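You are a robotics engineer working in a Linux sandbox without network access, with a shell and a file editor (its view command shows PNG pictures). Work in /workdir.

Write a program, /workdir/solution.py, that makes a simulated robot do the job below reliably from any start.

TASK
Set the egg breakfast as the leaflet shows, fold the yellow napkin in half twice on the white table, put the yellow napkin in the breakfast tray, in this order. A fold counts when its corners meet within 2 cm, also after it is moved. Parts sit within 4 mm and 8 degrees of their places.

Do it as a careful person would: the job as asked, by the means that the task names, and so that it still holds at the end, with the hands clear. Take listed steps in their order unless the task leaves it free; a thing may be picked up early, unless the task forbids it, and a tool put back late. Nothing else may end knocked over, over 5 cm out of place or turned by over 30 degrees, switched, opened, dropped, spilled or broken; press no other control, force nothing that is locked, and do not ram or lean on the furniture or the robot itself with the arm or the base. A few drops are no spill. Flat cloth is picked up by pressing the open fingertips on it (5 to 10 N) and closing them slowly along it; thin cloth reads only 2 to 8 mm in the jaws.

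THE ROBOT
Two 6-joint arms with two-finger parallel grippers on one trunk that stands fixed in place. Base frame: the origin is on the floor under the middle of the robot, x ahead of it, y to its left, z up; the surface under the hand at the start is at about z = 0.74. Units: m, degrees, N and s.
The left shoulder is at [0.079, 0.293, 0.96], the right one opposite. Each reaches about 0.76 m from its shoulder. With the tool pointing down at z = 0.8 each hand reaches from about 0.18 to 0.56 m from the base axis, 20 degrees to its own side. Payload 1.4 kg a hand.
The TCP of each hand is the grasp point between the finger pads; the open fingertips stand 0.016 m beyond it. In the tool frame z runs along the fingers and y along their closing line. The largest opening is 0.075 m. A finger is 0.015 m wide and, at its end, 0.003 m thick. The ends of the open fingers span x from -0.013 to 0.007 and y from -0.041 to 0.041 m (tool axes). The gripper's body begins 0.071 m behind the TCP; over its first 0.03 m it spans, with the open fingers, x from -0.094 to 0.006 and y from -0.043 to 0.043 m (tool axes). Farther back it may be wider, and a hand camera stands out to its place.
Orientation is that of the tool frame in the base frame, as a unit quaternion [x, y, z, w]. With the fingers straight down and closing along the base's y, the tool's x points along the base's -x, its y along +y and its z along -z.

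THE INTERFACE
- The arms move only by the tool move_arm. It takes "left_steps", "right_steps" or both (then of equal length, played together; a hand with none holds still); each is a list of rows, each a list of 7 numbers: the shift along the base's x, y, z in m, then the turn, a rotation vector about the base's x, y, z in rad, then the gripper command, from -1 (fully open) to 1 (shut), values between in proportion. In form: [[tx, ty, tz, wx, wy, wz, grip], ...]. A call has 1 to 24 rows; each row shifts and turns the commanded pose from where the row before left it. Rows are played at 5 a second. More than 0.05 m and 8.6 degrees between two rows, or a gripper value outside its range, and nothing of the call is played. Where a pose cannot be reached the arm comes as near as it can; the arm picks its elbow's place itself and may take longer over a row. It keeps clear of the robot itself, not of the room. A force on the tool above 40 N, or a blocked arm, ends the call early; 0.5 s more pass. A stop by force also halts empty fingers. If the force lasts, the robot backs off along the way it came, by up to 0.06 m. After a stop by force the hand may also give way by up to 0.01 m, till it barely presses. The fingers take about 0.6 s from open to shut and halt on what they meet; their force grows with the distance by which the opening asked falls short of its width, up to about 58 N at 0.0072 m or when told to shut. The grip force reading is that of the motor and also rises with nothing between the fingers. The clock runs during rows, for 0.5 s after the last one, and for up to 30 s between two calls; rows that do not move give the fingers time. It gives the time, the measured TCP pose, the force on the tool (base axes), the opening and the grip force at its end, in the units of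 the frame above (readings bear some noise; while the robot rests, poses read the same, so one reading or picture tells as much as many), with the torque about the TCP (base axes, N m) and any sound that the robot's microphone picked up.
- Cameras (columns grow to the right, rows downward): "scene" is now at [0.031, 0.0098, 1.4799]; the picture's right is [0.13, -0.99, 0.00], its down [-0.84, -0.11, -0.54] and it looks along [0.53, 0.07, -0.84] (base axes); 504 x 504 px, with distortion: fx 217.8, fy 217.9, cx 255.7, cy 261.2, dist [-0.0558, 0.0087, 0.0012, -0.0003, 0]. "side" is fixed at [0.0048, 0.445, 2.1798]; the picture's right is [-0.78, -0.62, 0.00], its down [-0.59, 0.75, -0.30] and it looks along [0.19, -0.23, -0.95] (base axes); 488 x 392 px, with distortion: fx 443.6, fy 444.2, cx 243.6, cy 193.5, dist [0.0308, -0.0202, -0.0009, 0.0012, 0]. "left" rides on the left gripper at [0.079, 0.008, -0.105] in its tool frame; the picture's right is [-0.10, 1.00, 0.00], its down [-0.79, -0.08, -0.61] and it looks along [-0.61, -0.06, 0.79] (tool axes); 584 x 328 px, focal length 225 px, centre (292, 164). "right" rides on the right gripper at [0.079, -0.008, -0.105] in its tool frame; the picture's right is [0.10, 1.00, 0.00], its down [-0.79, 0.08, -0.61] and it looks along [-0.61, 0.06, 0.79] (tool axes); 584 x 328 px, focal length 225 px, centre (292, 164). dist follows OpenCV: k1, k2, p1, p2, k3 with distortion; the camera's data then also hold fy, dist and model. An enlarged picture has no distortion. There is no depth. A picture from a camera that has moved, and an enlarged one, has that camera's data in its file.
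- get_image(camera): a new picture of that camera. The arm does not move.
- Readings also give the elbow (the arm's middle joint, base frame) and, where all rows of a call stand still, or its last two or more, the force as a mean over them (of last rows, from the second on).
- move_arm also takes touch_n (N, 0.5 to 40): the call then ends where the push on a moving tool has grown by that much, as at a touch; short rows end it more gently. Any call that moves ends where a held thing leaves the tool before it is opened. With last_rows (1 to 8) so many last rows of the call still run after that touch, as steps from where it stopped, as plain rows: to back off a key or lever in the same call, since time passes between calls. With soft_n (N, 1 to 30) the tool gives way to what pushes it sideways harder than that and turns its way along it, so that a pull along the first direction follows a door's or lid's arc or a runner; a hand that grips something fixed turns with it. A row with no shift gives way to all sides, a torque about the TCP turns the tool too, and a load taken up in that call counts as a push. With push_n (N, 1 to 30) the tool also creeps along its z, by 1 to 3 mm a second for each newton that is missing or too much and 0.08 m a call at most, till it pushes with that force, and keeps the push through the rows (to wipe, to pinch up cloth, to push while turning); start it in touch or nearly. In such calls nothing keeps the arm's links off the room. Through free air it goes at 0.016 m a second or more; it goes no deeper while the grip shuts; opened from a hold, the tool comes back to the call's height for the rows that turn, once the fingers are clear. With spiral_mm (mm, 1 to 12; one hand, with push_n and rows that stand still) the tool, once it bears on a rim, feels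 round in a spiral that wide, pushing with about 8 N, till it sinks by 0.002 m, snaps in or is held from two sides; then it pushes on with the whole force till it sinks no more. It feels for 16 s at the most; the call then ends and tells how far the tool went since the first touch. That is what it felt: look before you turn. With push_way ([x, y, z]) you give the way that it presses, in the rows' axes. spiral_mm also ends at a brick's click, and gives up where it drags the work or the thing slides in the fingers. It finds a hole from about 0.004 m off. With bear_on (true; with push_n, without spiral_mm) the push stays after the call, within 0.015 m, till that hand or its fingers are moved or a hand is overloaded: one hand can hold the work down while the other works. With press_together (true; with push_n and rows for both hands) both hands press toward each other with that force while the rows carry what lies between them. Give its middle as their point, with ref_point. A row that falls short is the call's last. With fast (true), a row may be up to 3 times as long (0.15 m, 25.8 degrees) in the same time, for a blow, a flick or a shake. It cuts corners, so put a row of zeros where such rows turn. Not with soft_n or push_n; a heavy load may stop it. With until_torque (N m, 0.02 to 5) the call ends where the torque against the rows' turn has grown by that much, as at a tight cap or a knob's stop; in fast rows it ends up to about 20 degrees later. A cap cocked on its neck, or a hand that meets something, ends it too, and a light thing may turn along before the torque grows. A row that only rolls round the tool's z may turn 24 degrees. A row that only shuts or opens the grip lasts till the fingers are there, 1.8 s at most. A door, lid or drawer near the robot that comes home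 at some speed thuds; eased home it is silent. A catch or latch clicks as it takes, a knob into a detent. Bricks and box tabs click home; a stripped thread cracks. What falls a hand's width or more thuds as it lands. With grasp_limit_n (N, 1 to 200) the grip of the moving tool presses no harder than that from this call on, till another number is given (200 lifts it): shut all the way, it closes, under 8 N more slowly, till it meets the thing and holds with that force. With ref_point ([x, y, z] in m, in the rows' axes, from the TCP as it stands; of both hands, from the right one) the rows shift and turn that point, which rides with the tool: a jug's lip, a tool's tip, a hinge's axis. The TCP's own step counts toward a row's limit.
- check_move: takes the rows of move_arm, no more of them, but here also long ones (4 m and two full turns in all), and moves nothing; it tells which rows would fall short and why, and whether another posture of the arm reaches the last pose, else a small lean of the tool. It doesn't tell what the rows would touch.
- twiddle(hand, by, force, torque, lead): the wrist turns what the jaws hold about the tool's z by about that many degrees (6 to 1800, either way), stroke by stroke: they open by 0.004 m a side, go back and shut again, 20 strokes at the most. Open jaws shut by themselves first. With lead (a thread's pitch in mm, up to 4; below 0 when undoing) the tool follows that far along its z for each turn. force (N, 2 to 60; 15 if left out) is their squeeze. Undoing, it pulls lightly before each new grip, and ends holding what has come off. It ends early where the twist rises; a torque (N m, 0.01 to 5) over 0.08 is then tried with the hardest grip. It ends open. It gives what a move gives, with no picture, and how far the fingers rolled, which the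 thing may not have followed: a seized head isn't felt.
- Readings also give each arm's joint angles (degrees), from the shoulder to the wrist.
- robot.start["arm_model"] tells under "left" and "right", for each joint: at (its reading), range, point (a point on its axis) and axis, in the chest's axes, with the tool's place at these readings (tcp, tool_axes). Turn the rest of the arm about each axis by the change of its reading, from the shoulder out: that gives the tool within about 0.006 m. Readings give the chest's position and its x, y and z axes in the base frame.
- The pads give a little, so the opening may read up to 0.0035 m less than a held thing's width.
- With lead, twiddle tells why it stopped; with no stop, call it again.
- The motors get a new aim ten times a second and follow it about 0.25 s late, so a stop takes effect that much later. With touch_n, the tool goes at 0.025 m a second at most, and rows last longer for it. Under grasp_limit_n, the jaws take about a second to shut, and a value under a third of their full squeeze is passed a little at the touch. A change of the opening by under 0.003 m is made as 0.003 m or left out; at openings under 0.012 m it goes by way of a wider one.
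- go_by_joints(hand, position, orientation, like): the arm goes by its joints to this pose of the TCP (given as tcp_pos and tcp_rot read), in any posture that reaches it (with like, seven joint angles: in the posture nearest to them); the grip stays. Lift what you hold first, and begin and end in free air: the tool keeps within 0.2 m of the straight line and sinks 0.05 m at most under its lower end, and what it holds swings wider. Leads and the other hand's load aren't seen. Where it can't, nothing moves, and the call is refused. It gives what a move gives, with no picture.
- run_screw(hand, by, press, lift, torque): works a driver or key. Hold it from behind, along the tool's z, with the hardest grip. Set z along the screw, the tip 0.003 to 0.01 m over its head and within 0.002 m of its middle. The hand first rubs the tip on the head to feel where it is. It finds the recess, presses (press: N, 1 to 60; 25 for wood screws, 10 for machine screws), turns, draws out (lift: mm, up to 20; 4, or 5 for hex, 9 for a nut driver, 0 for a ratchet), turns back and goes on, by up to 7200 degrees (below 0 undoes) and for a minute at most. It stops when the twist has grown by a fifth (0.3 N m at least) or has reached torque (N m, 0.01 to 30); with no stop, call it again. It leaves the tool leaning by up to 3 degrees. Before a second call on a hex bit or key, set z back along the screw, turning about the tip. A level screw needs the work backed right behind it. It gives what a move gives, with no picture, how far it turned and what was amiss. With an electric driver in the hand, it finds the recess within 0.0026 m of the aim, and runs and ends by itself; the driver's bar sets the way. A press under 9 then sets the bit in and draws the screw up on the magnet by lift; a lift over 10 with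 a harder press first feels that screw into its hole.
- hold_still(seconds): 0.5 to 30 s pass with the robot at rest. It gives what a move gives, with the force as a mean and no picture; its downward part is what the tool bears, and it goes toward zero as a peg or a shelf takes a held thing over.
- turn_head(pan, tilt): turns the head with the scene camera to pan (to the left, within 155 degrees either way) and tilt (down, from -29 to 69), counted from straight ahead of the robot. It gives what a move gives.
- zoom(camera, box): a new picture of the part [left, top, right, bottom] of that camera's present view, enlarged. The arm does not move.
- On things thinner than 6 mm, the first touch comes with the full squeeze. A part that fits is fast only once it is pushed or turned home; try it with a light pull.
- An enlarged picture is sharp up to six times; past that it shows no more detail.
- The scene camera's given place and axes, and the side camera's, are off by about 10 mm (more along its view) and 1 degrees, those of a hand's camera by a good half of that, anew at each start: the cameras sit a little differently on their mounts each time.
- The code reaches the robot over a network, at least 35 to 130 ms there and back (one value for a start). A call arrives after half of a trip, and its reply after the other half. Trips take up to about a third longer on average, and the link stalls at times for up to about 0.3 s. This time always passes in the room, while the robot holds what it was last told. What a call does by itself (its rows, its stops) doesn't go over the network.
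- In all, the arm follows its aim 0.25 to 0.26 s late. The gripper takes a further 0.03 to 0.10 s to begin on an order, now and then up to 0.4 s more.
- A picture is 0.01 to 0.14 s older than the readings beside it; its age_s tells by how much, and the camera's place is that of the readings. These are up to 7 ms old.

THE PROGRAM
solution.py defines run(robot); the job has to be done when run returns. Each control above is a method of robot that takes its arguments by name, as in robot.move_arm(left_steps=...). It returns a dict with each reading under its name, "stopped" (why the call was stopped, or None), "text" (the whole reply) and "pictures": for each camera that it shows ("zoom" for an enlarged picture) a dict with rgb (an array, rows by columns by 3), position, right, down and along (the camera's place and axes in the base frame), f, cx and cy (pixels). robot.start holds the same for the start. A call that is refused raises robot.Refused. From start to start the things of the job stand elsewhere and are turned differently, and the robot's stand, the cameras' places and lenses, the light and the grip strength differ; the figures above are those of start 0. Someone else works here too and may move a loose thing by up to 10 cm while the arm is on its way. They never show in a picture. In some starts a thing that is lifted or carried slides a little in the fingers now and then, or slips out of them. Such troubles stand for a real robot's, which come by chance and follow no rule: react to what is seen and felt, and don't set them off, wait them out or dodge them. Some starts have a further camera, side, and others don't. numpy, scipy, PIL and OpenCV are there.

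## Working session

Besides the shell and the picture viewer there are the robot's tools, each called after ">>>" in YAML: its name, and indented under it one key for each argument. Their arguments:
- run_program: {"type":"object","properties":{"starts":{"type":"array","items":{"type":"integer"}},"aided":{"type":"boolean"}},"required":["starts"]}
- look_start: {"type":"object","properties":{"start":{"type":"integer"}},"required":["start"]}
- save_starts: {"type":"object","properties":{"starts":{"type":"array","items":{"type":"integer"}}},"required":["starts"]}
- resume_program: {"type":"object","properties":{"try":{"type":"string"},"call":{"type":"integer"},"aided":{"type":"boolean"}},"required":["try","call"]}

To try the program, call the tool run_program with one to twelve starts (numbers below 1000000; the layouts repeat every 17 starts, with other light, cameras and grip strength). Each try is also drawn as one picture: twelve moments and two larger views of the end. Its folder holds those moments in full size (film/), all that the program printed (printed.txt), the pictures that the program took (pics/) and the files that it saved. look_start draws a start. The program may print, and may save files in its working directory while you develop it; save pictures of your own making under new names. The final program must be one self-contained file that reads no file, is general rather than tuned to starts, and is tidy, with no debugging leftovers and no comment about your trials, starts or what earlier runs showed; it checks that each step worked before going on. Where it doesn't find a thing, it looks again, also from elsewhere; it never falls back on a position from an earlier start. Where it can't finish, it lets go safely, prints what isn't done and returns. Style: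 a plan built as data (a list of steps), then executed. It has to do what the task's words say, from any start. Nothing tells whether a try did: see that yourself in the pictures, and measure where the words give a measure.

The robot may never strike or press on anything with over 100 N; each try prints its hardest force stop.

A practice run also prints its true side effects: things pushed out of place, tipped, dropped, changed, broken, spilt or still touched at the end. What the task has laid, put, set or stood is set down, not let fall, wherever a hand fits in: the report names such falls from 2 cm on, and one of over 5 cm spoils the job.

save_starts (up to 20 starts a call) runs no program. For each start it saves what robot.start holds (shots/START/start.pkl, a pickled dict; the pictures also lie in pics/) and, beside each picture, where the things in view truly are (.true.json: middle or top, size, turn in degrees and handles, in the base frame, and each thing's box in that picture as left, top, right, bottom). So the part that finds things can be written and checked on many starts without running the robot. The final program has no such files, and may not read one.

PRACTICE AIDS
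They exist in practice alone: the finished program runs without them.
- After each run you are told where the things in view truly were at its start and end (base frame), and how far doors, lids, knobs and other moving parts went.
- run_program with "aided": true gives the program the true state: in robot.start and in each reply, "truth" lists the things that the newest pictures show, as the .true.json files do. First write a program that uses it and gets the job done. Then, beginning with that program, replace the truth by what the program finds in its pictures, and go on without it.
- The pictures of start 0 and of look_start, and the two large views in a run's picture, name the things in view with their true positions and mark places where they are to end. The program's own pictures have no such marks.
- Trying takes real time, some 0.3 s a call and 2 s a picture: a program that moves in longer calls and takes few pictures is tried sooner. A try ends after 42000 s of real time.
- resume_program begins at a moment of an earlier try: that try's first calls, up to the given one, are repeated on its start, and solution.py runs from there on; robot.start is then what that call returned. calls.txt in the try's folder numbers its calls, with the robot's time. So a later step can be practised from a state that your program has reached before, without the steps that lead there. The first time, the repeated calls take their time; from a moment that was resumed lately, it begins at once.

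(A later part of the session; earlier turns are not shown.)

```bash
cd /workdir; cat src/x_face.py src/x_cone.py src/x_two.py
```

```text
def flat(h,p,cam=-1,roll=0): return pointing(h*DEG,(90-p)*DEG)@rot((cam*90+roll)*DEG*Z)
def put(P,R,spot): return pose(np.asarray(P,float)-R@spot,R)
END=np.array([1,0,16])*MM
def solve(c,a,P,R,give,opening=4*MM,spot=END,start=None,other=None,also=(),room=8*MM):
    """give: sd (deg) of turns about the wished tool axes"""
    give=np.array(give)*DEG; P=np.asarray(P,float)
    def parts(T,o=opening): return a.margin(T),a.guard(T),c.clearance(a,T,o,touching=True),c.apart({a:T,**(other or {})},o)
    def cost(x):
        T=put(P,R@rot(x),spot); v=((x/give)**2).sum()
        for U,o in [(T,opening)]+[f(T) for f in also]:
            m,g,k,p=parts(U,o)
            v+=(max(0,7*DEG-m)/(1.5*DEG))**2+(max(0,12*MM-g)/(3*MM))**2+(max(0,room-k)/(2*MM))**2+(max(0,35*MM-p)/(8*MM))**2
        return v
    x=min([np.zeros(3)]+([] if start is None else [rotvec(R.T@start[:3,:3])]),key=cost); best=cost(x); step=12*DEG
    ways=np.vstack([np.eye(3),-np.eye(3)]+[[[s,t,0],[s,0,t],[0,s,t]] for s in(.7,-.7) for t in(.7,-.7)])
    while step>1*DEG:
        for k,d in enumerate(ways):
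            v=cost(x+step*d)
            if v<best-1e-3: x,best=x+step*d,v; ways=np.roll(ways,-k,0); break
        else: step/=2
    T=put(P,R@rot(x),spot); m,g,k,p=parts(T); z=T[:3,2]
    a.why=f'[{a.side[0]} h{heading(z)/DEG:.0f} p{-np.arcsin(z[2])/DEG:.0f} x{(x/DEG).round().astype(int).tolist()} m{m/DEG:.0f} g{g*1e3:.0f} c{k*1e3:.0f} a{p*1e3:.0f} J{best:.0f}]'
    return T
def along(keys,speed,spot=END):
    """keys: {arm:[T...]} starting at the present pose"""
    P={a:np.array([apply(T,spot) for T in k]) for a,k in keys.items()}
    d=np.max([[max(norm(P[a][i+1]-P[a][i]),.14*norm(rotvec(k[i+1]@inv(k[i])))) for i in range(len(k)-1)] for a,k in keys.items()],axis=0)
    s=np.r_[0,np.cumsum(d+1e-6)]; e=np.interp(eased(s[-1],speed)*s[-1],s,np.arange(len(s))); out={}
    for a,k in keys.items():
        out[a]=[]
        for u in e:
            i=min(int(u),len(k)-2); f=u-i; out[a].append(put(P[a][i]+f*(P[a][i+1]-P[a][i]),blend(k[i],k[i+1],f)[:3,:3],spot))
    return out
def follow(c,keys,speed=.08,label=None,rest=0,openings=None):
    paths=along({a:[a.target]+k for a,k in keys.items()},speed)
    m=min(a.margin(T) for a,P in paths.items() for T in P); g=min(a.guard(T) for a,P in paths.items() for T in P)
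    r=c.body.move(paths,openings,free=False,rest=rest)
    if label: c.body.robot.say(label,f'm{m/DEG:.0f} g{g*1e3:.0f}',[(st(a),mm(a.pose[:3,3]-paths[a][-1][:3,3]).round().astype(int).tolist(),getattr(a,'why','')) for a in paths])
    if r['stopped']: raise Trouble('stopped')
def down(T): return -np.sign(T[2,1])*T[:3,1]      # towards the lower finger
def jaw(T,opening): return shifted(T,-down(T)*opening/2)   # same lower finger, opened
def shut_on(c,a,T,rows=7):
    os_=np.linspace(a.opening,0,rows+1)[1:]
    c.body.move({a:[jaw(T,o) for o in os_]},{a:np.r_[a.opening,os_]},rest=3,free=False)
def rub(c,a,p,q,yaw,force=4):
    body=c.body; R=pointing(yaw); by=np.r_[(q-p)[:2],0]
    T=solve(c,a,np.r_[p[:2],TABLE],R,(15,15,60),also=[lambda T:(shifted(T,by),4*MM),lambda T:(shifted(T,by+.06*Z),4*MM),lambda T:(shifted(T,.05*Z),4*MM)],room=12*MM); why=a.why
    c.travel({a:shifted(T,.05*Z)},{a:0.}); low=shifted(T,.016*Z); body.move({a:a.line(low,.07)},rest=1); body.settle({a:low},1.*MM,2)
    T=shifted(T,getattr(a,'touch',0)*Z); press(body,{a:T},force); s0=st(a); p0=a.pose[:3,3]
    a.touch=apply(a.pose,END)[2]-TABLE; T=shifted(T,(a.pose[2,3]-T[2,3])*Z)
    U=shifted(T,by); a.push=-force*Z+.5*force*unit(by); body.play({a:[a.aim_at(P) for P in a.line(U,.045,start=T)+[U,U]]})
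    body.robot.say('slid',why,s0,st(a),'touch',mm(a.touch),'wanted',mm(by[:2]),'got',mm((a.pose[:3,3]-p0)[:2]))
    a.push=np.zeros(3); U=shifted(T,np.r_[(a.pose[:3,3]-T[:3,3])[:2],0]); body.move({a:[shifted(U,z*Z) for z in (.001,.004,.01,.025,.045,.06)]},free=False)
def edge_grip(c,a,x,h=-60,look=True):
    t=getattr(a,'touch',0); at=lambda out,z:np.array([x,c.left+out*MM,TABLE+t+z*MM])
    T=solve(c,a,at(5,4),flat(h,25),(15,25,10),also=[lambda T:(jaw(shifted(T,[0,.045,-.042]),OPEN),OPEN),lambda T:(jaw(shifted(T,[0,.045,.026]),OPEN),OPEN)]); why=a.why
    K=lambda out,z:jaw(put(at(out,z),T[:3,:3],END),OPEN)
    c.travel({a:K(50,30)},{a:OPEN}); c.body.move(along({a:[a.target,K(50,-38)]},.08),rest=1); c.body.settle({a:K(50,-38)},1.5*MM,2)
    if look: eyes(c,[a],0)
    follow(c,{a:[K(14,-38),K(8,-18),K(5,4)]},.05,'scooped')
    if look: eyes(c,[a],0)
    shut_on(c,a,T); c.body.robot.say('edge grip',why,st(a))
    if look: eyes(c,[a],0)
    return T
def gather(c,a,M,h,to,force=7,lift=0):
    body=c.body; k=stance(c,{a:np.r_[M[:2],TABLE,h,0,0]},OPEN,True); T=hand(k[a]); above=stance(c,moved(k,.06*Z),OPEN)
    c.travel(poses(above),{a:OPEN}); low=moved(k,.016*Z); body.move(through([above,low],.07),rest=1); body.settle(poses(low),1.5*MM,2)
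    press(body,{a:T},4); a.touch=a.pose[2,3]-T[2,3]; T=shifted(T,a.touch*Z); s0=st(a)
    unload(body,{a:T},3*MM); press(body,{a:T},force); close(body,[a],to); body.robot.say('gathered',s0,st(a),'tilt',round(k[a][4]/DEG),'guard',mm(a.guard(T)))
    c.belief.look(a,tips(c,a)); a.push=np.zeros(3)
    body.move({a:[shifted(T,z*Z) for z in (.002,.005,.008)]},free=False); body.grip(a,max(to+.015,.045))
    follow(c,{a:[shifted(T,.05*Z),shifted(hand(above[a]),.02*Z)]},.08)
def enter(c,a,P,h,depth=.025,opening=.06,back=.045):
    P=np.r_[P[:2],TABLE+a.touch+.003]; way=level(h*DEG)
    T=solve(c,a,P+depth*way,flat(h,25,1),(10,20,10),also=[lambda T:(jaw(shifted(T,-back*way),opening),opening),lambda T:(jaw(shifted(T,.05*Z-back*way),opening),opening)],room=6*MM); why=a.why
    S=jaw(shifted(T,-back*way),opening); c.travel({a:shifted(S,.05*Z)},{a:opening}); c.body.move({a:a.line(shifted(S,.003*Z),.06)},rest=1); c.body.settle({a:shifted(S,.002*Z)},1.2*MM,2)
    eyes(c,[a],0); c.shots('before entry')
    follow(c,{a:[jaw(T,opening)]},.035,'entered'); eyes(c,[a],0)
    shut_on(c,a,shifted(T,.006*Z),6); c.body.robot.say('tunnel grip',why,st(a)); eyes(c,[a],0)
def hfold(c,heads,width,tails,x0,y0):
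    L,R=c.body.arms; robot=c.body.robot; last={a:a.target for a in (L,R)}; tail=np.mean(list(tails.values()))
    def keys(W,by={}):
        out={L:[],R:[]}
        for x,z,flip,*mix in W:
            for a in (L,R):
                P=np.array([x,y0+a.sign*width/2,TABLE+a.touch+z])+(tails[a]-tail)*(rot(flip*DEG*Y)@X)*(1 if flip>60 else [1,1,flip/60])+by.get(a,0)
                if mix: P[:2]=P[:2]*mix[0]+(1-mix[0])*P0[a][:2]
                last[a]=solve(c,a,P,flat(heads[a],30-flip/9,-a.sign,-a.sign*flip*.7),(15,20,35),start=last[a],other={b:last[b] for b in last if b is not a}); out[a].append(last[a])
        return out
    P0={a:apply(a.target,END) for a in (L,R)}; hang=.36-tail
    follow(c,keys([(x0+.03,.05,15,.15),(x0+.05,.12,50,.6),(x0+.05,.2,70,1),(x0+.02,hang+.02,80)]),.09,'hung',rest=3); c.shots('hung')
    follow(c,keys([(x0+.02,hang+.003,80),(x0+.075,hang-.035,90),(x0+.14,hang-.1,90),(x0+.21,hang-.175,90)]),.07,'laid half'); c.shots('laid half')
    K=corners(robot); xe=(K[0,0]+K[1,0])/2+tail if not FAKE else x0+tail
    follow(c,keys([(xe+.1,.115,55),(xe+.04,.06,25),(xe+.005,.028,5)]),.07,'came back'); c.shots('came back')
    K=corners(robot); by={a:np.clip(np.r_[(K[i]-K[j])[:2],0],-.03,.03) for a,i,j in ((L,1,2),(R,0,3))}
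    follow(c,keys([(xe+.005,.012,0)],by),.04,'placed',rest=1); c.shots('placed'); eyes(c,[L,R],0)
    T={a:a.target for a in (L,R)}; c.body.move({a:[jaw(T[a],o) for o in (.008,.016,.016)] for a in T},{a:[.016] for a in T},free=False)
    out={a:-unit(T[a][:3,2]*[1,1,0]) for a in T}
    follow(c,{a:[solve(c,a,apply(jaw(T[a],.016),END)+by,T[a][:3,:3],(15,15,15),.016) for by in (.035*out[a]+.012*Z,.05*out[a]+.06*Z)] for a in T},.05,'let go'); c.park(L,R); c.shots('fold 1')
def prepare(robot,sides=('left','right')):
    c=setup(robot,sides); virtual(c); top=robot.truth['white table'][0]['top']; c.near,c.left=top[0]-.34,top[1]+.7
    view=box(c.near-.02,c.near+.44,c.left-.44,c.left+.06,TABLE,TABLE+.05)
    def shots(label): c.belief.look(None,view); robot.say('   ',label,k3(robot),offs(corners(robot)),robot.truth['yellow napkin'][0].get('top_z'))
    c.shots=shots; return c
FAKE=False
def flatv(v): return np.r_[v[:2],0]
def trail(centre,gyration,path):
    """centre and turn of a sheet that a fingertip draws along the path"""
    r=(path[0]-centre)[:2]; turn=0; out=[]
    for a,b in zip(path,path[1:]):
        u=(b-a)[:2]; w=(r[0]*u[1]-r[1]*u[0])/(gyration**2+r@r); turn+=w
        r=np.array([r[0]*np.cos(w)-r[1]*np.sin(w),r[0]*np.sin(w)+r[1]*np.cos(w)]); out.append(turn)
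    return np.array(out)
def plan_drag(c,Q,goal,turn,spots):
    """Q: outline, Q[0] the leading corner"""
    centre=Q.mean(0); g=np.linspace(.05,.95,10); pts=np.array([Q[0]+s*(Q[1]-Q[0])+t*(Q[3]-Q[0]) for s in g for t in g]); gy=np.linalg.norm(pts-centre,axis=1).mean(); best=None
    s=np.linspace(0,1,25)[:,None]
    for p in spots:
      for bulge in (0,-.08,.08,-.16,.16,-.24):
        w=turn
        for _ in range(2):
            q=goal+rot(w*Z)@(p-Q[0]); path=p+s*(q-p)+4*s*(1-s)*bulge*np.cross(q-p,Z); ws=trail(centre,gy,path); w=ws[-1]
        J=((w-turn)/(4*DEG))**2+(bulge/.12)**2+(max(0,path[:,1].max()-c.left+.013)/.002)**2+(max(0,max(c.near+.02,.265)-path[:,0].min())/.005)**2+(max(0,.06-(p-centre)@unit(q-p)*(norm(q-p)<.2)-.06*(norm(q-p)>=.2))/.03)**2+(max(0,np.linalg.norm(path-[.06,.3,TABLE],axis=1).max()-.48)/.02)**2
        if best is None or J<best[0]: best=J,path,w,bulge
    return best
def drag(c,a,path,force=8):
    body=c.body; by=flatv(path[-1]-path[0]); P=lambda T,i,z=0:(shifted(T,flatv(path[i]-path[0])+z*Z),4*MM)
    T=solve(c,a,np.r_[path[0][:2],TABLE],pointing(0),(15,15,90),also=[lambda T:P(T,-1),lambda T:P(T,12),lambda T:P(T,-1,.06),lambda T:P(T,0,.05)],room=12*MM); why=a.why
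    c.travel({a:shifted(T,.06*Z)},{a:0.}); low=shifted(T,.022*Z); body.move({a:a.line(low,.07)},rest=1); body.settle({a:low},1.*MM,2)
    T=shifted(T,getattr(a,'touch',0)*Z); press(body,{a:T},force); s0=st(a); p0=a.pose[:3,3]
    a.touch=apply(a.pose,END)[2]-TABLE; T=shifted(T,(a.pose[2,3]-T[2,3])*Z)
    d=np.r_[0,np.cumsum(np.linalg.norm(np.diff(path,axis=0),axis=1))]; e=eased(d[-1],.06)*d[-1]; pts=np.array([np.interp(e,d,k) for k in (path-path[0]).T]).T; aims=[]; last=np.zeros(3)
    for p in pts:
        a.push=-force*Z+.4*force*unit(flatv(p-last)); last=p; aims.append(a.aim_at(shifted(T,flatv(p))))
    mid=[]
    for part in np.array_split(np.array(aims+aims[-1:]*2),1+len(aims)//14):
        body.play({a:list(part)}); mid.append(st(a))
    body.robot.say('dragged',why,s0,mid,'touch',mm(a.touch),'wanted',mm(by[:2]),'got',mm((a.pose[:3,3]-p0)[:2]))
    a.touch=apply(a.pose,END)[2]-TABLE
    a.push=np.zeros(3); U=shifted(T,a.pose[:3,3]-T[:3,3]); body.move({a:[shifted(U,z*Z) for z in (.001,.004,.01,.025,.045,.06)]},free=False)
def outline(K,n):
    """the ideal outline after n folds, leading corner first, anticlockwise"""
    if n==0: return K[[2,3,0,1]]
    if n==1:
        S,F=K[[2,3]].mean(0),K[[0,1]].mean(0); w=.172*np.cross(Z,unit(flatv(F-S))); return np.array([S,F,F+w,S+w])
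def bring(c,a,Q,goal_x,edge_heading,n):
    Q=np.c_[Q[:,:2],np.full(4,TABLE)]; e,f=unit(Q[1]-Q[0]),unit(Q[3]-Q[0]); turn=wrap(edge_heading*DEG-heading(e))
    spots=[Q[0]+s*e+t*f for s in((.05,.08,.11,.14) if n==0 else (.045,.06,.08)) for t in(np.arange(.03,.32,.02) if n==0 else (.025,.04,.06))]
    J,path,w,b=plan_drag(c,Q,np.array([goal_x,c.left+.032,TABLE]),turn,spots)
    c.body.robot.say('plan',f'J{J:.1f} turn {turn/DEG:.0f} {w/DEG:.0f} bulge {b}',mm(path[0]-Q[0]),mm(path[0]),mm(path[-1])); drag(c,a,path)
    return apply(pose(path[-1],rot(w*Z))@pose(-path[0]),Q)
def take(c,a,corner,bisector,depth=.032):
    t=a.touch-1.5*MM; h=np.clip(bisector,-65,-45); way=level((h+bisector)/2*DEG); depth=min(depth,(corner[1]-c.left-.004)/-way[1]); tip=np.r_[(corner+depth*way)[:2],TABLE+t+3*MM]
    T=solve(c,a,tip,flat(h,25),(15,25,10),also=[lambda T:(jaw(shifted(T,[0,.045,-.028]),.06),.06),lambda T:(jaw(shifted(T,[0,.045,.026]),.06),.06)]); why=a.why
    back=-unit(flatv(T[:3,2])); K=lambda out,z:jaw(shifted(T,out*MM*back+z*MM*Z),.06)
    c.travel({a:K(50,30)},{a:.06}); c.body.move(along({a:[a.target,K(50,-25)]},.08),rest=1); c.body.settle({a:K(50,-25)},1.5*MM,2); eyes(c,[a],0)
    follow(c,{a:[K(15,-25),K(11,-8),K(5,2),K(0,4)]},.05,'scooped'); eyes(c,[a],0)
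    T=shifted(T,4*MM*Z); shut_on(c,a,T,5); c.body.robot.say('taken',why,st(a),'tip-corner',mm(apply(a.pose,END)-corner)); eyes(c,[a],0)
    if a.gap<.3*MM or a.gap>12*MM: raise Trouble('no grip')
    return T
def cone(c,a,A,target,beta,k,z1,alpha,slack,lead=1.3,speed=.09,looks=(6,9,11)):
    robot=c.body.robot; T0=a.target; G=apply(a.pose,END); B=target(); e=unit(flatv(A-B)); f=np.cross(e,Z); b=beta*DEG
    along_,inward=(A-G)@e,(G-A)@f; floor=TABLE+a.touch-1.5*MM; G=np.r_[G[:2],floor]
    R0=T0[:3,:3]; level0=flat(heading(R0[:,2])/DEG,0); R1=rot(alpha*DEG*f)@level0; last=T0; keys=[]
    end=lambda B:np.r_[(B+(along_+slack)*e+inward*f)[:2],floor]
    E=E0=end(B); robot.say('cone','along',mm(along_),'inward',mm(inward),'yaw',round(heading(f)/DEG))
    for i in range(1,13):
        ph=i*np.pi/12; u=i/12; M=(G+E0)/2; r=norm(G-E0)/2; rho=r*(1-k*np.sin(ph))
        p=M+rho*(np.sin(ph)*np.cos(b)*f+np.cos(ph)*e+np.sin(ph)*np.sin(b)*Z)+(E-E0)*(1 if i>10 else .6); p[2]=max(p[2],floor+z1)
        R=blend(pose(rotation=R0),pose(rotation=R1),min(1,u*lead))[:3,:3]
        last=solve(c,a,p,R,(15,25,20),start=last,room=10*MM); keys.append(last)
        if i in looks or i==12:
            follow(c,{a:keys},speed,f'arc {i}',rest=i==12); keys=[]; c.shots(f'arc {i}')
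            if i>8: eyes(c,[a],0); E=E0+np.clip(end(target())-E0,-.04,.04)*(not FAKE)
    return e
def let(c,a,way,opening=.022):
    T=a.target; c.body.grip(a,opening,2); eyes(c,[a],0); back=-T[:3,2]
    follow(c,{a:[solve(c,a,apply(T,END)+by,T[:3,:3],(15,15,15),opening) for by in (.02*back+.008*way,.04*back+.015*Z+.012*way,.05*back+.07*Z)]},.05,'let go',rest=2); eyes(c,[a],0)
def carry(c,a,corner,bisector,side=.172):
    robot=c.body.robot; tray=c.belief.tray; bed=apply(tray,[0,-.057,.006]); T0=a.target; G=apply(a.pose,END); inset=(G-corner)@level(bisector*DEG)
    h=min((wrap(heading(tray[:3,0])+(45+90*k)*DEG) for k in range(4)),key=lambda h:abs(h+45*DEG)); d=level(h); length=side*2**.5-inset
    bed=bed+(a.touch-1.5*MM)*Z; far=bed+side*.707*d; hh=heading(T0[:3,2])/DEG-bisector+h/DEG; last=T0; keys=[]
    def go(W,label,speed=.09):
        nonlocal last; keys=[]
        for P,p in W: last=solve(c,a,P,flat(hh,p),(15,25,15),start=last,room=12*MM); keys.append(last)
        follow(c,{a:keys},speed,label,rest=1); c.shots(label); eyes(c,[a],0)
    top=far-.05*d+(length+.03)*Z
    go([(G+.04*Z+.005*d,27),(G+.13*Z+.04*d,35),(G+(length+.03)*Z+.11*d,45)],'lifted')
    go([((G+.11*d)*[.5,.5,0]+top*[.5,.5,1],45),(top,45)],'over',.12)
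    go([(far-.055*d+(length-.03)*Z,45),(far-.1*d+(length-.075)*Z,45)],'touched',.07)
    go([(far-.17*d+.065*Z,45),(far-(length-.008)*d+.022*Z,55),(far-(length-.004)*d+.012*Z,65)],'laid',.07)
    let(c,a,-d*0)
    robot.say('bed',mm(bed),'stack wanted',mm(bed-side*.707*d))
class Board:
    def distance(s,p): return np.maximum(outside(p,[-.21,-.0965,0],[.21,.0965,.265]),(-(p[:,1]+.0965)+.27*p[:,2])*.96)
def leaflet(c):
    robot=c.body.robot; t=robot.truth.get('leaflet')
    c.things.append(Thing(Board(),true_pose(t[0]) if t else pose([c.near+.53,c.left-.47,TABLE],rot(-90*DEG*Z))))
def axes_of(Q): return unit(flatv(Q[1]-Q[0]+Q[2]-Q[3])),unit(flatv(Q[3]-Q[0]+Q[2]-Q[1]))
def plan2(c,Q,goal,turn,spots):
    centre=Q.mean(0); g=np.linspace(.05,.95,10); pts=np.array([Q[0]+s*(Q[1]-Q[0])+t*(Q[3]-Q[0]) for s in g for t in g]); gy=np.linalg.norm(pts-centre,axis=1).mean(); best=None
    s=np.linspace(0,1,25)[:,None]
    for p in spots:
      for bulge in (0,-.08,.08,-.16,.16):
        w=turn
        for _ in range(2):
            q=goal+rot(w*Z)@(p-Q[0]); path=p+s*(q-p)+4*s*(1-s)*bulge*np.cross(q-p,Z); ws=trail(centre,gy,path); w=ws[-1]
        J=((w-turn)/(4*DEG))**2+(bulge/.12)**2+(max(0,path[:,1].max()-c.left+.015)/.002)**2+(max(0,max(c.near+.02,.265)-path[:,0].min())/.005)**2+(max(0,.07-(p-centre)@unit(q-p))/.05)**2+(max(0,np.linalg.norm(path-[.06,.3,TABLE],axis=1).max()-.5)/.04)**2
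        if best is None or J<best[0]: best=J,path,w,bulge
    return best
def haul(c,a,path,force=8):
    body=c.body; by=flatv(path[-1]-path[0]); path=np.c_[path[:,:2],np.full(len(path),TABLE)]; n=len(path)-1; up=lambda z:[lambda T:(shifted(T,z*Z),4*MM)]
    A=solve(c,a,path[0],pointing(heading(path[n//2]-a.base)),(25,15,60),also=up(.06),room=12*MM); why=a.why
    B=solve(c,a,path[-1],A[:3,:3],(15,15,15),also=up(.06),room=12*MM); why+=a.why
    A=solve(c,a,path[0],B[:3,:3],(15,15,15),also=up(.06),room=12*MM)
    c.travel({a:shifted(A,.06*Z)},{a:0.}); low=shifted(A,.022*Z); body.move({a:a.line(low,.07)},rest=1); body.settle({a:low},1.*MM,2)
    press(body,{a:shifted(A,getattr(a,'touch',0)*Z)},force); s0=st(a); p0=apply(a.pose,END); a.touch=p0[2]-TABLE
    d=np.r_[0,np.cumsum(np.linalg.norm(np.diff(path,axis=0),axis=1))]; u=eased(d[-1],.06); pts=np.array([np.interp(u*d[-1],d,k) for k in path.T]).T; aims=[]; last=path[0]
    for p,s in zip(pts,u):
        a.push=-force*Z+.35*force*unit(flatv(p-last)); last=p; aims.append(a.aim_at(put(p+a.touch*Z,blend(A,B,s)[:3,:3],END)))
    body.play({a:aims+aims[-1:]*2}); p1=apply(a.pose,END); a.touch=p1[2]-TABLE
    body.robot.say('dragged',why,s0,st(a),'touch',mm(a.touch),'wanted',mm(by[:2]),'got',mm((p1-p0)[:2]))
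    a.push=np.zeros(3); body.move({a:[put(p1+z*Z,B[:3,:3],END) for z in (.001,.004,.01,.025,.045,.06)]},free=False)
def shift(c,a,Q,goal,way):
    Q=np.c_[Q[:,:2],np.full(4,TABLE)]; e,f=axes_of(Q); turn=wrap(way*DEG-heading(f)); W,H=norm(Q[1]-Q[0]),norm(Q[3]-Q[0])
    spots=[Q[0]+s*e+t*f for s in np.arange(.035,W-.03,.025) for t in np.arange(.035,H-.03,.025)]
    J,path,w,b=plan2(c,Q,np.r_[goal[:2],TABLE],turn,spots)
    c.body.robot.say('plan',f'J{J:.1f} turn {turn/DEG:.0f} {w/DEG:.0f} bulge {b}',mm(path[0]-Q[0]),mm(path[0]),mm(path[-1])); haul(c,a,path)
    return apply(pose(path[-1],rot(w*Z))@pose(-path[0]),Q)
def hold(a,K,e,f,out):
    """notes how the hand holds corner K; out: 1 at the right corner, -1 at the left"""
    G=apply(a.pose,END); a.inset,a.tail=out*(K-G)@e,(G-K)@f; a.flat=rot(-heading(f)*Z)@a.target[:3,:3]
def take2(c,a,corner,bisector,depth=.032):
    t=a.touch-1.5*MM; h=np.clip(bisector,-65,-48); way=level((h+bisector)/2*DEG); depth=min(depth,(corner[1]-c.left-.002)/-way[1]); tip=np.r_[(corner+depth*way)[:2],TABLE+t+3*MM]
    T=solve(c,a,tip,flat(h,27),(15,25,10),also=[lambda T,z=z:(jaw(shifted(T,z*Z-.055*unit(flatv(T[:3,2]))),.06),.06) for z in (-.025,.03)]); why=a.why
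    back=-unit(flatv(T[:3,2])); K=lambda out,z:jaw(shifted(T,out*MM*back+z*MM*Z),.06)
    c.travel({a:K(55,30)},{a:.06}); c.body.move(along({a:[a.target,K(55,-25)]},.08),rest=1); c.body.settle({a:K(55,-25)},1.5*MM,1)
    follow(c,{a:[K(24,-25),K(17,-8),K(8,3),K(0,5)]},.05,'scooped')
    T=shifted(T,5*MM*Z); shut_on(c,a,T,5); c.body.robot.say('taken',why,st(a),'tip-corner',mm(apply(a.pose,END)-corner)); eyes(c,[a],0)
    if a.gap<.3*MM or a.gap>12*MM: raise Trouble('no grip')
def raise_edge(c,a,by,H,turn):
    G=apply(a.target,END); R=a.target[:3,:3]; last=a.target; keys=[]
    for s,h in ((.06,.25),(.4,.65),(1,1)):
        last=solve(c,a,G+s*by+h*H*Z,rot(h*turn)@R,(20,20,25),start=last); keys.append(last)
    follow(c,{a:keys},.08,'raised',rest=1)
def trace(c,a,where,e,f,entry,depth,pitch,slant,opening=.06,inset=.024):
    """e: along the edge towards the corner"""
    body=c.body; robot=body.robot; K=np.r_[where()[:2],TABLE+.003]; h=heading(f)/DEG-a.sign*slant; S=K-entry*e-.008*f; best=None
    for cam in (-a.sign,a.sign):
        T=solve(c,a,S,flat(h,pitch,cam),(10,10,8),opening,also=[lambda T,b=b:(jaw(shifted(T,b),opening),opening) for b in (0*Z,.05*Z-.02*f,(depth+.008)*f,(depth+.008)*f+(entry-inset)*e)],room=8*MM); J=float(a.why.split('J')[1][:-1])+(6 if cam==a.sign else 0)
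        if best is None or J<best[0]: best=J,T,a.why+f'cam{cam}'
        if J<6: break
    _,T,why=best; at=lambda P:jaw(put(P,T[:3,:3],END),opening)
    c.travel({a:at(S+.05*Z-.02*f)},{a:opening}); low=at(S+.02*Z-.004*f); body.move({a:a.line(low,.07)},rest=1); body.settle({a:low},1.*MM,2)
    press(body,{a:at(S+(getattr(a,'touch',0)-.004)*Z)},3); dz=a.pose[2,3]-at(S)[2,3]; s0=st(a); a.touch=dz+.0005; a.push=np.zeros(3); S=S+(dz+.002)*Z
    body.move({a:[at(S+.002*Z),at(S+.002*Z),at(S)]},free=False); eyes(c,[a],0); c.shots('before entry')
    P=S+(depth+.008)*f+.008*e; follow(c,{a:[at(P)]},.04,'entered'); eyes(c,[a],0)
    K=where(); P=np.r_[(K-(inset+.022)*e+depth*f)[:2],S[2]]; follow(c,{a:[at(P)]},.04,'traced'); eyes(c,[a],0); c.shots('traced')
    K=where(); P=P+np.clip((K-P)@e-inset,0,.045)*e+.003*Z; follow(c,{a:[at(P)]},.04); eyes(c,[a],0); K=where()
    shut_on(c,a,put(P+.003*Z,T[:3,:3],END),5); robot.say('trace grip',why,s0,'dz',mm(dz),st(a),'corner-tip',mm(K-apply(a.pose,END)),'now',mm(where()-apply(a.pose,END))); eyes(c,[a],0)
    if a.gap<.3*MM or a.gap>12*MM: raise Trouble('no grip')
    D=np.r_[(where()-apply(a.pose,END))[:2],0]; D*=norm(where()-apply(a.pose,END))/norm(D)
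    return apply(a.pose,END)+D*(not FAKE)+FAKE*(inset*e-depth*f)
def hfold2(c,span,length,O,way,lower,upper,slack=.004,tip=.45,over=0.):
    L,R=c.body.arms; robot=c.body.robot; last={a:a.target for a in (L,R)}; tail=(L.tail+R.tail)/2; f=level(way*DEG); n=np.cross(Z,f); half={a:span/2-a.inset-slack/2 for a in (L,R)}
    robot.say('holds',[(mm(a.inset),mm(a.tail)) for a in (L,R)]); P0={a:apply(a.target,END) for a in (L,R)}; R0={a:a.target for a in (L,R)}
    def keys(W,by={}):
        out={L:[],R:[]}
        for s,z,flip,*mix in W:
            P={a:np.r_[O[:2],TABLE+a.touch+z]+s*f+a.sign*half[a]*n+(a.tail-tail)*(rot(flip*DEG*n)@f*[1,1,-1])+by.get(a,0) for a in (L,R)}
            W_={a:rot(way*DEG*Z)@rot(flip*tip*DEG*Y*(abs(a.flat[2,1])>.4))@a.flat for a in (L,R)}
            if mix:
                m=mix[0]; P={a:np.r_[(m*P[a]+(1-m)*P0[a])[:2],max(P[a][2],P0[a][2])] for a in P}; W_={a:blend(R0[a],pose(rotation=W_[a]),m)[:3,:3] for a in P}
                d=P[L]-P[R]; extra=norm(d)-half[L]-half[R]+.006
                if extra>0: P[L]=P[L]-extra/2*unit(d); P[R]=P[R]+extra/2*unit(d)
            for a in (L,R):
                last[a]=solve(c,a,P[a],W_[a],(15,20,25),start=last[a],other={b:last[b] for b in last if b is not a}); out[a].append(last[a])
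        return out
    hang=length-tail; h=length/2
    follow(c,keys([(.03,.05,15,.1),(.04,.13,50,.35),(.04,.23,70,.7),(.02,hang+.025,80)]),.10,'hung',rest=3); c.shots('hung')
    follow(c,keys([(.012,hang+.002,80),(.065,hang-.035,90),(.13,hang-.1,90),(h+.03+over,h-tail+.008-over,90)]),.08,'laid half'); c.shots('laid half'); eyes(c,[L,R],0)
    s=tail+(0 if FAKE else np.clip((np.mean(list(lower().values()),axis=0)-np.r_[O[:2],TABLE])@f,-.06,.06))
    follow(c,keys([(s+.1,.115,55),(s+.04,.062,25),(s+.012,.035,5)]),.07,'came back'); c.shots('came back'); eyes(c,[L,R],0)
    by={a:np.clip(flatv(lower()[a]-upper()[a]),-.035,.035)*(not FAKE) for a in (L,R)}; robot.say('by',[mm(v[:2]) for v in by.values()])
    follow(c,keys([(s+.012,.016,0),(s+.012,.009,0)],by),.04,'placed',rest=1); c.shots('placed'); eyes(c,[L,R],0)
    T={a:a.target for a in (L,R)}; side={a:abs(T[a][2,1])>.4 for a in T}; wide={a:.016 if side[a] else .024 for a in T}; J=lambda a,o:jaw(T[a],o*side[a])
    c.body.move({a:[J(a,o) for o in (.008,.016,.016)] for a in T},{a:[wide[a]] for a in T},free=False)
    out={a:-unit(T[a][:3,2]*[1,1,0]) if side[a] else .5*Z for a in T}
    follow(c,{a:[solve(c,a,apply(J(a,.016),END)+by,T[a][:3,:3],(15,15,15),.016) for by in (.032*out[a]+.008*Z,.045*out[a]+.06*Z)] for a in T},.05,'let go'); c.park(L,R)
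def nip(c,a,M,e,opening,force=6):
    body=c.body; best=None; M=np.r_[M[:2],TABLE]
    for s in (1,-1):
      for tilt in range(-45,46,5):
        R0=rot(tilt*DEG*e)@pointing(heading(e)+s*np.pi/2); T=put(M,R0,np.array([-2,0,16])*MM); T=shifted(T,(TABLE-apply(T,np.array([[-10,0,16],[6,0,16]])*MM)[:,2].min())*Z); J=(tilt/12)**2
        for U in (T,shifted(T,.06*Z)): J+=(max(0,7*DEG-a.margin(U))/(1.5*DEG))**2+(max(0,14*MM-a.guard(U))/(3*MM))**2+(max(0,8*MM-c.clearance(a,U,opening,touching=True))/(2*MM))**2
        if best is None or J<best[0]: best=J,T,tilt
    J,T,tilt=best; c.travel({a:shifted(T,.06*Z)},{a:opening}); low=shifted(T,.035*Z); body.move({a:a.line(low,.07)},rest=1); body.settle({a:low},1.*MM,2); eyes(c,[a],0)
    press(body,{a:shifted(T,a.touch*Z)},force); a.touch=a.pose[2,3]-T[2,3]; s0=st(a); eyes(c,[a],0); close(body,[a],0); a.push=np.zeros(3); T=shifted(T,a.touch*Z)
    body.move({a:[shifted(T,z*Z) for z in (.002,.006,.01)]},free=False); body.robot.say('nipped',f'tilt {tilt} J{J:.0f}',s0,st(a)); eyes(c,[a],0)
    if a.gap<.3*MM: raise Trouble('no nip')
```

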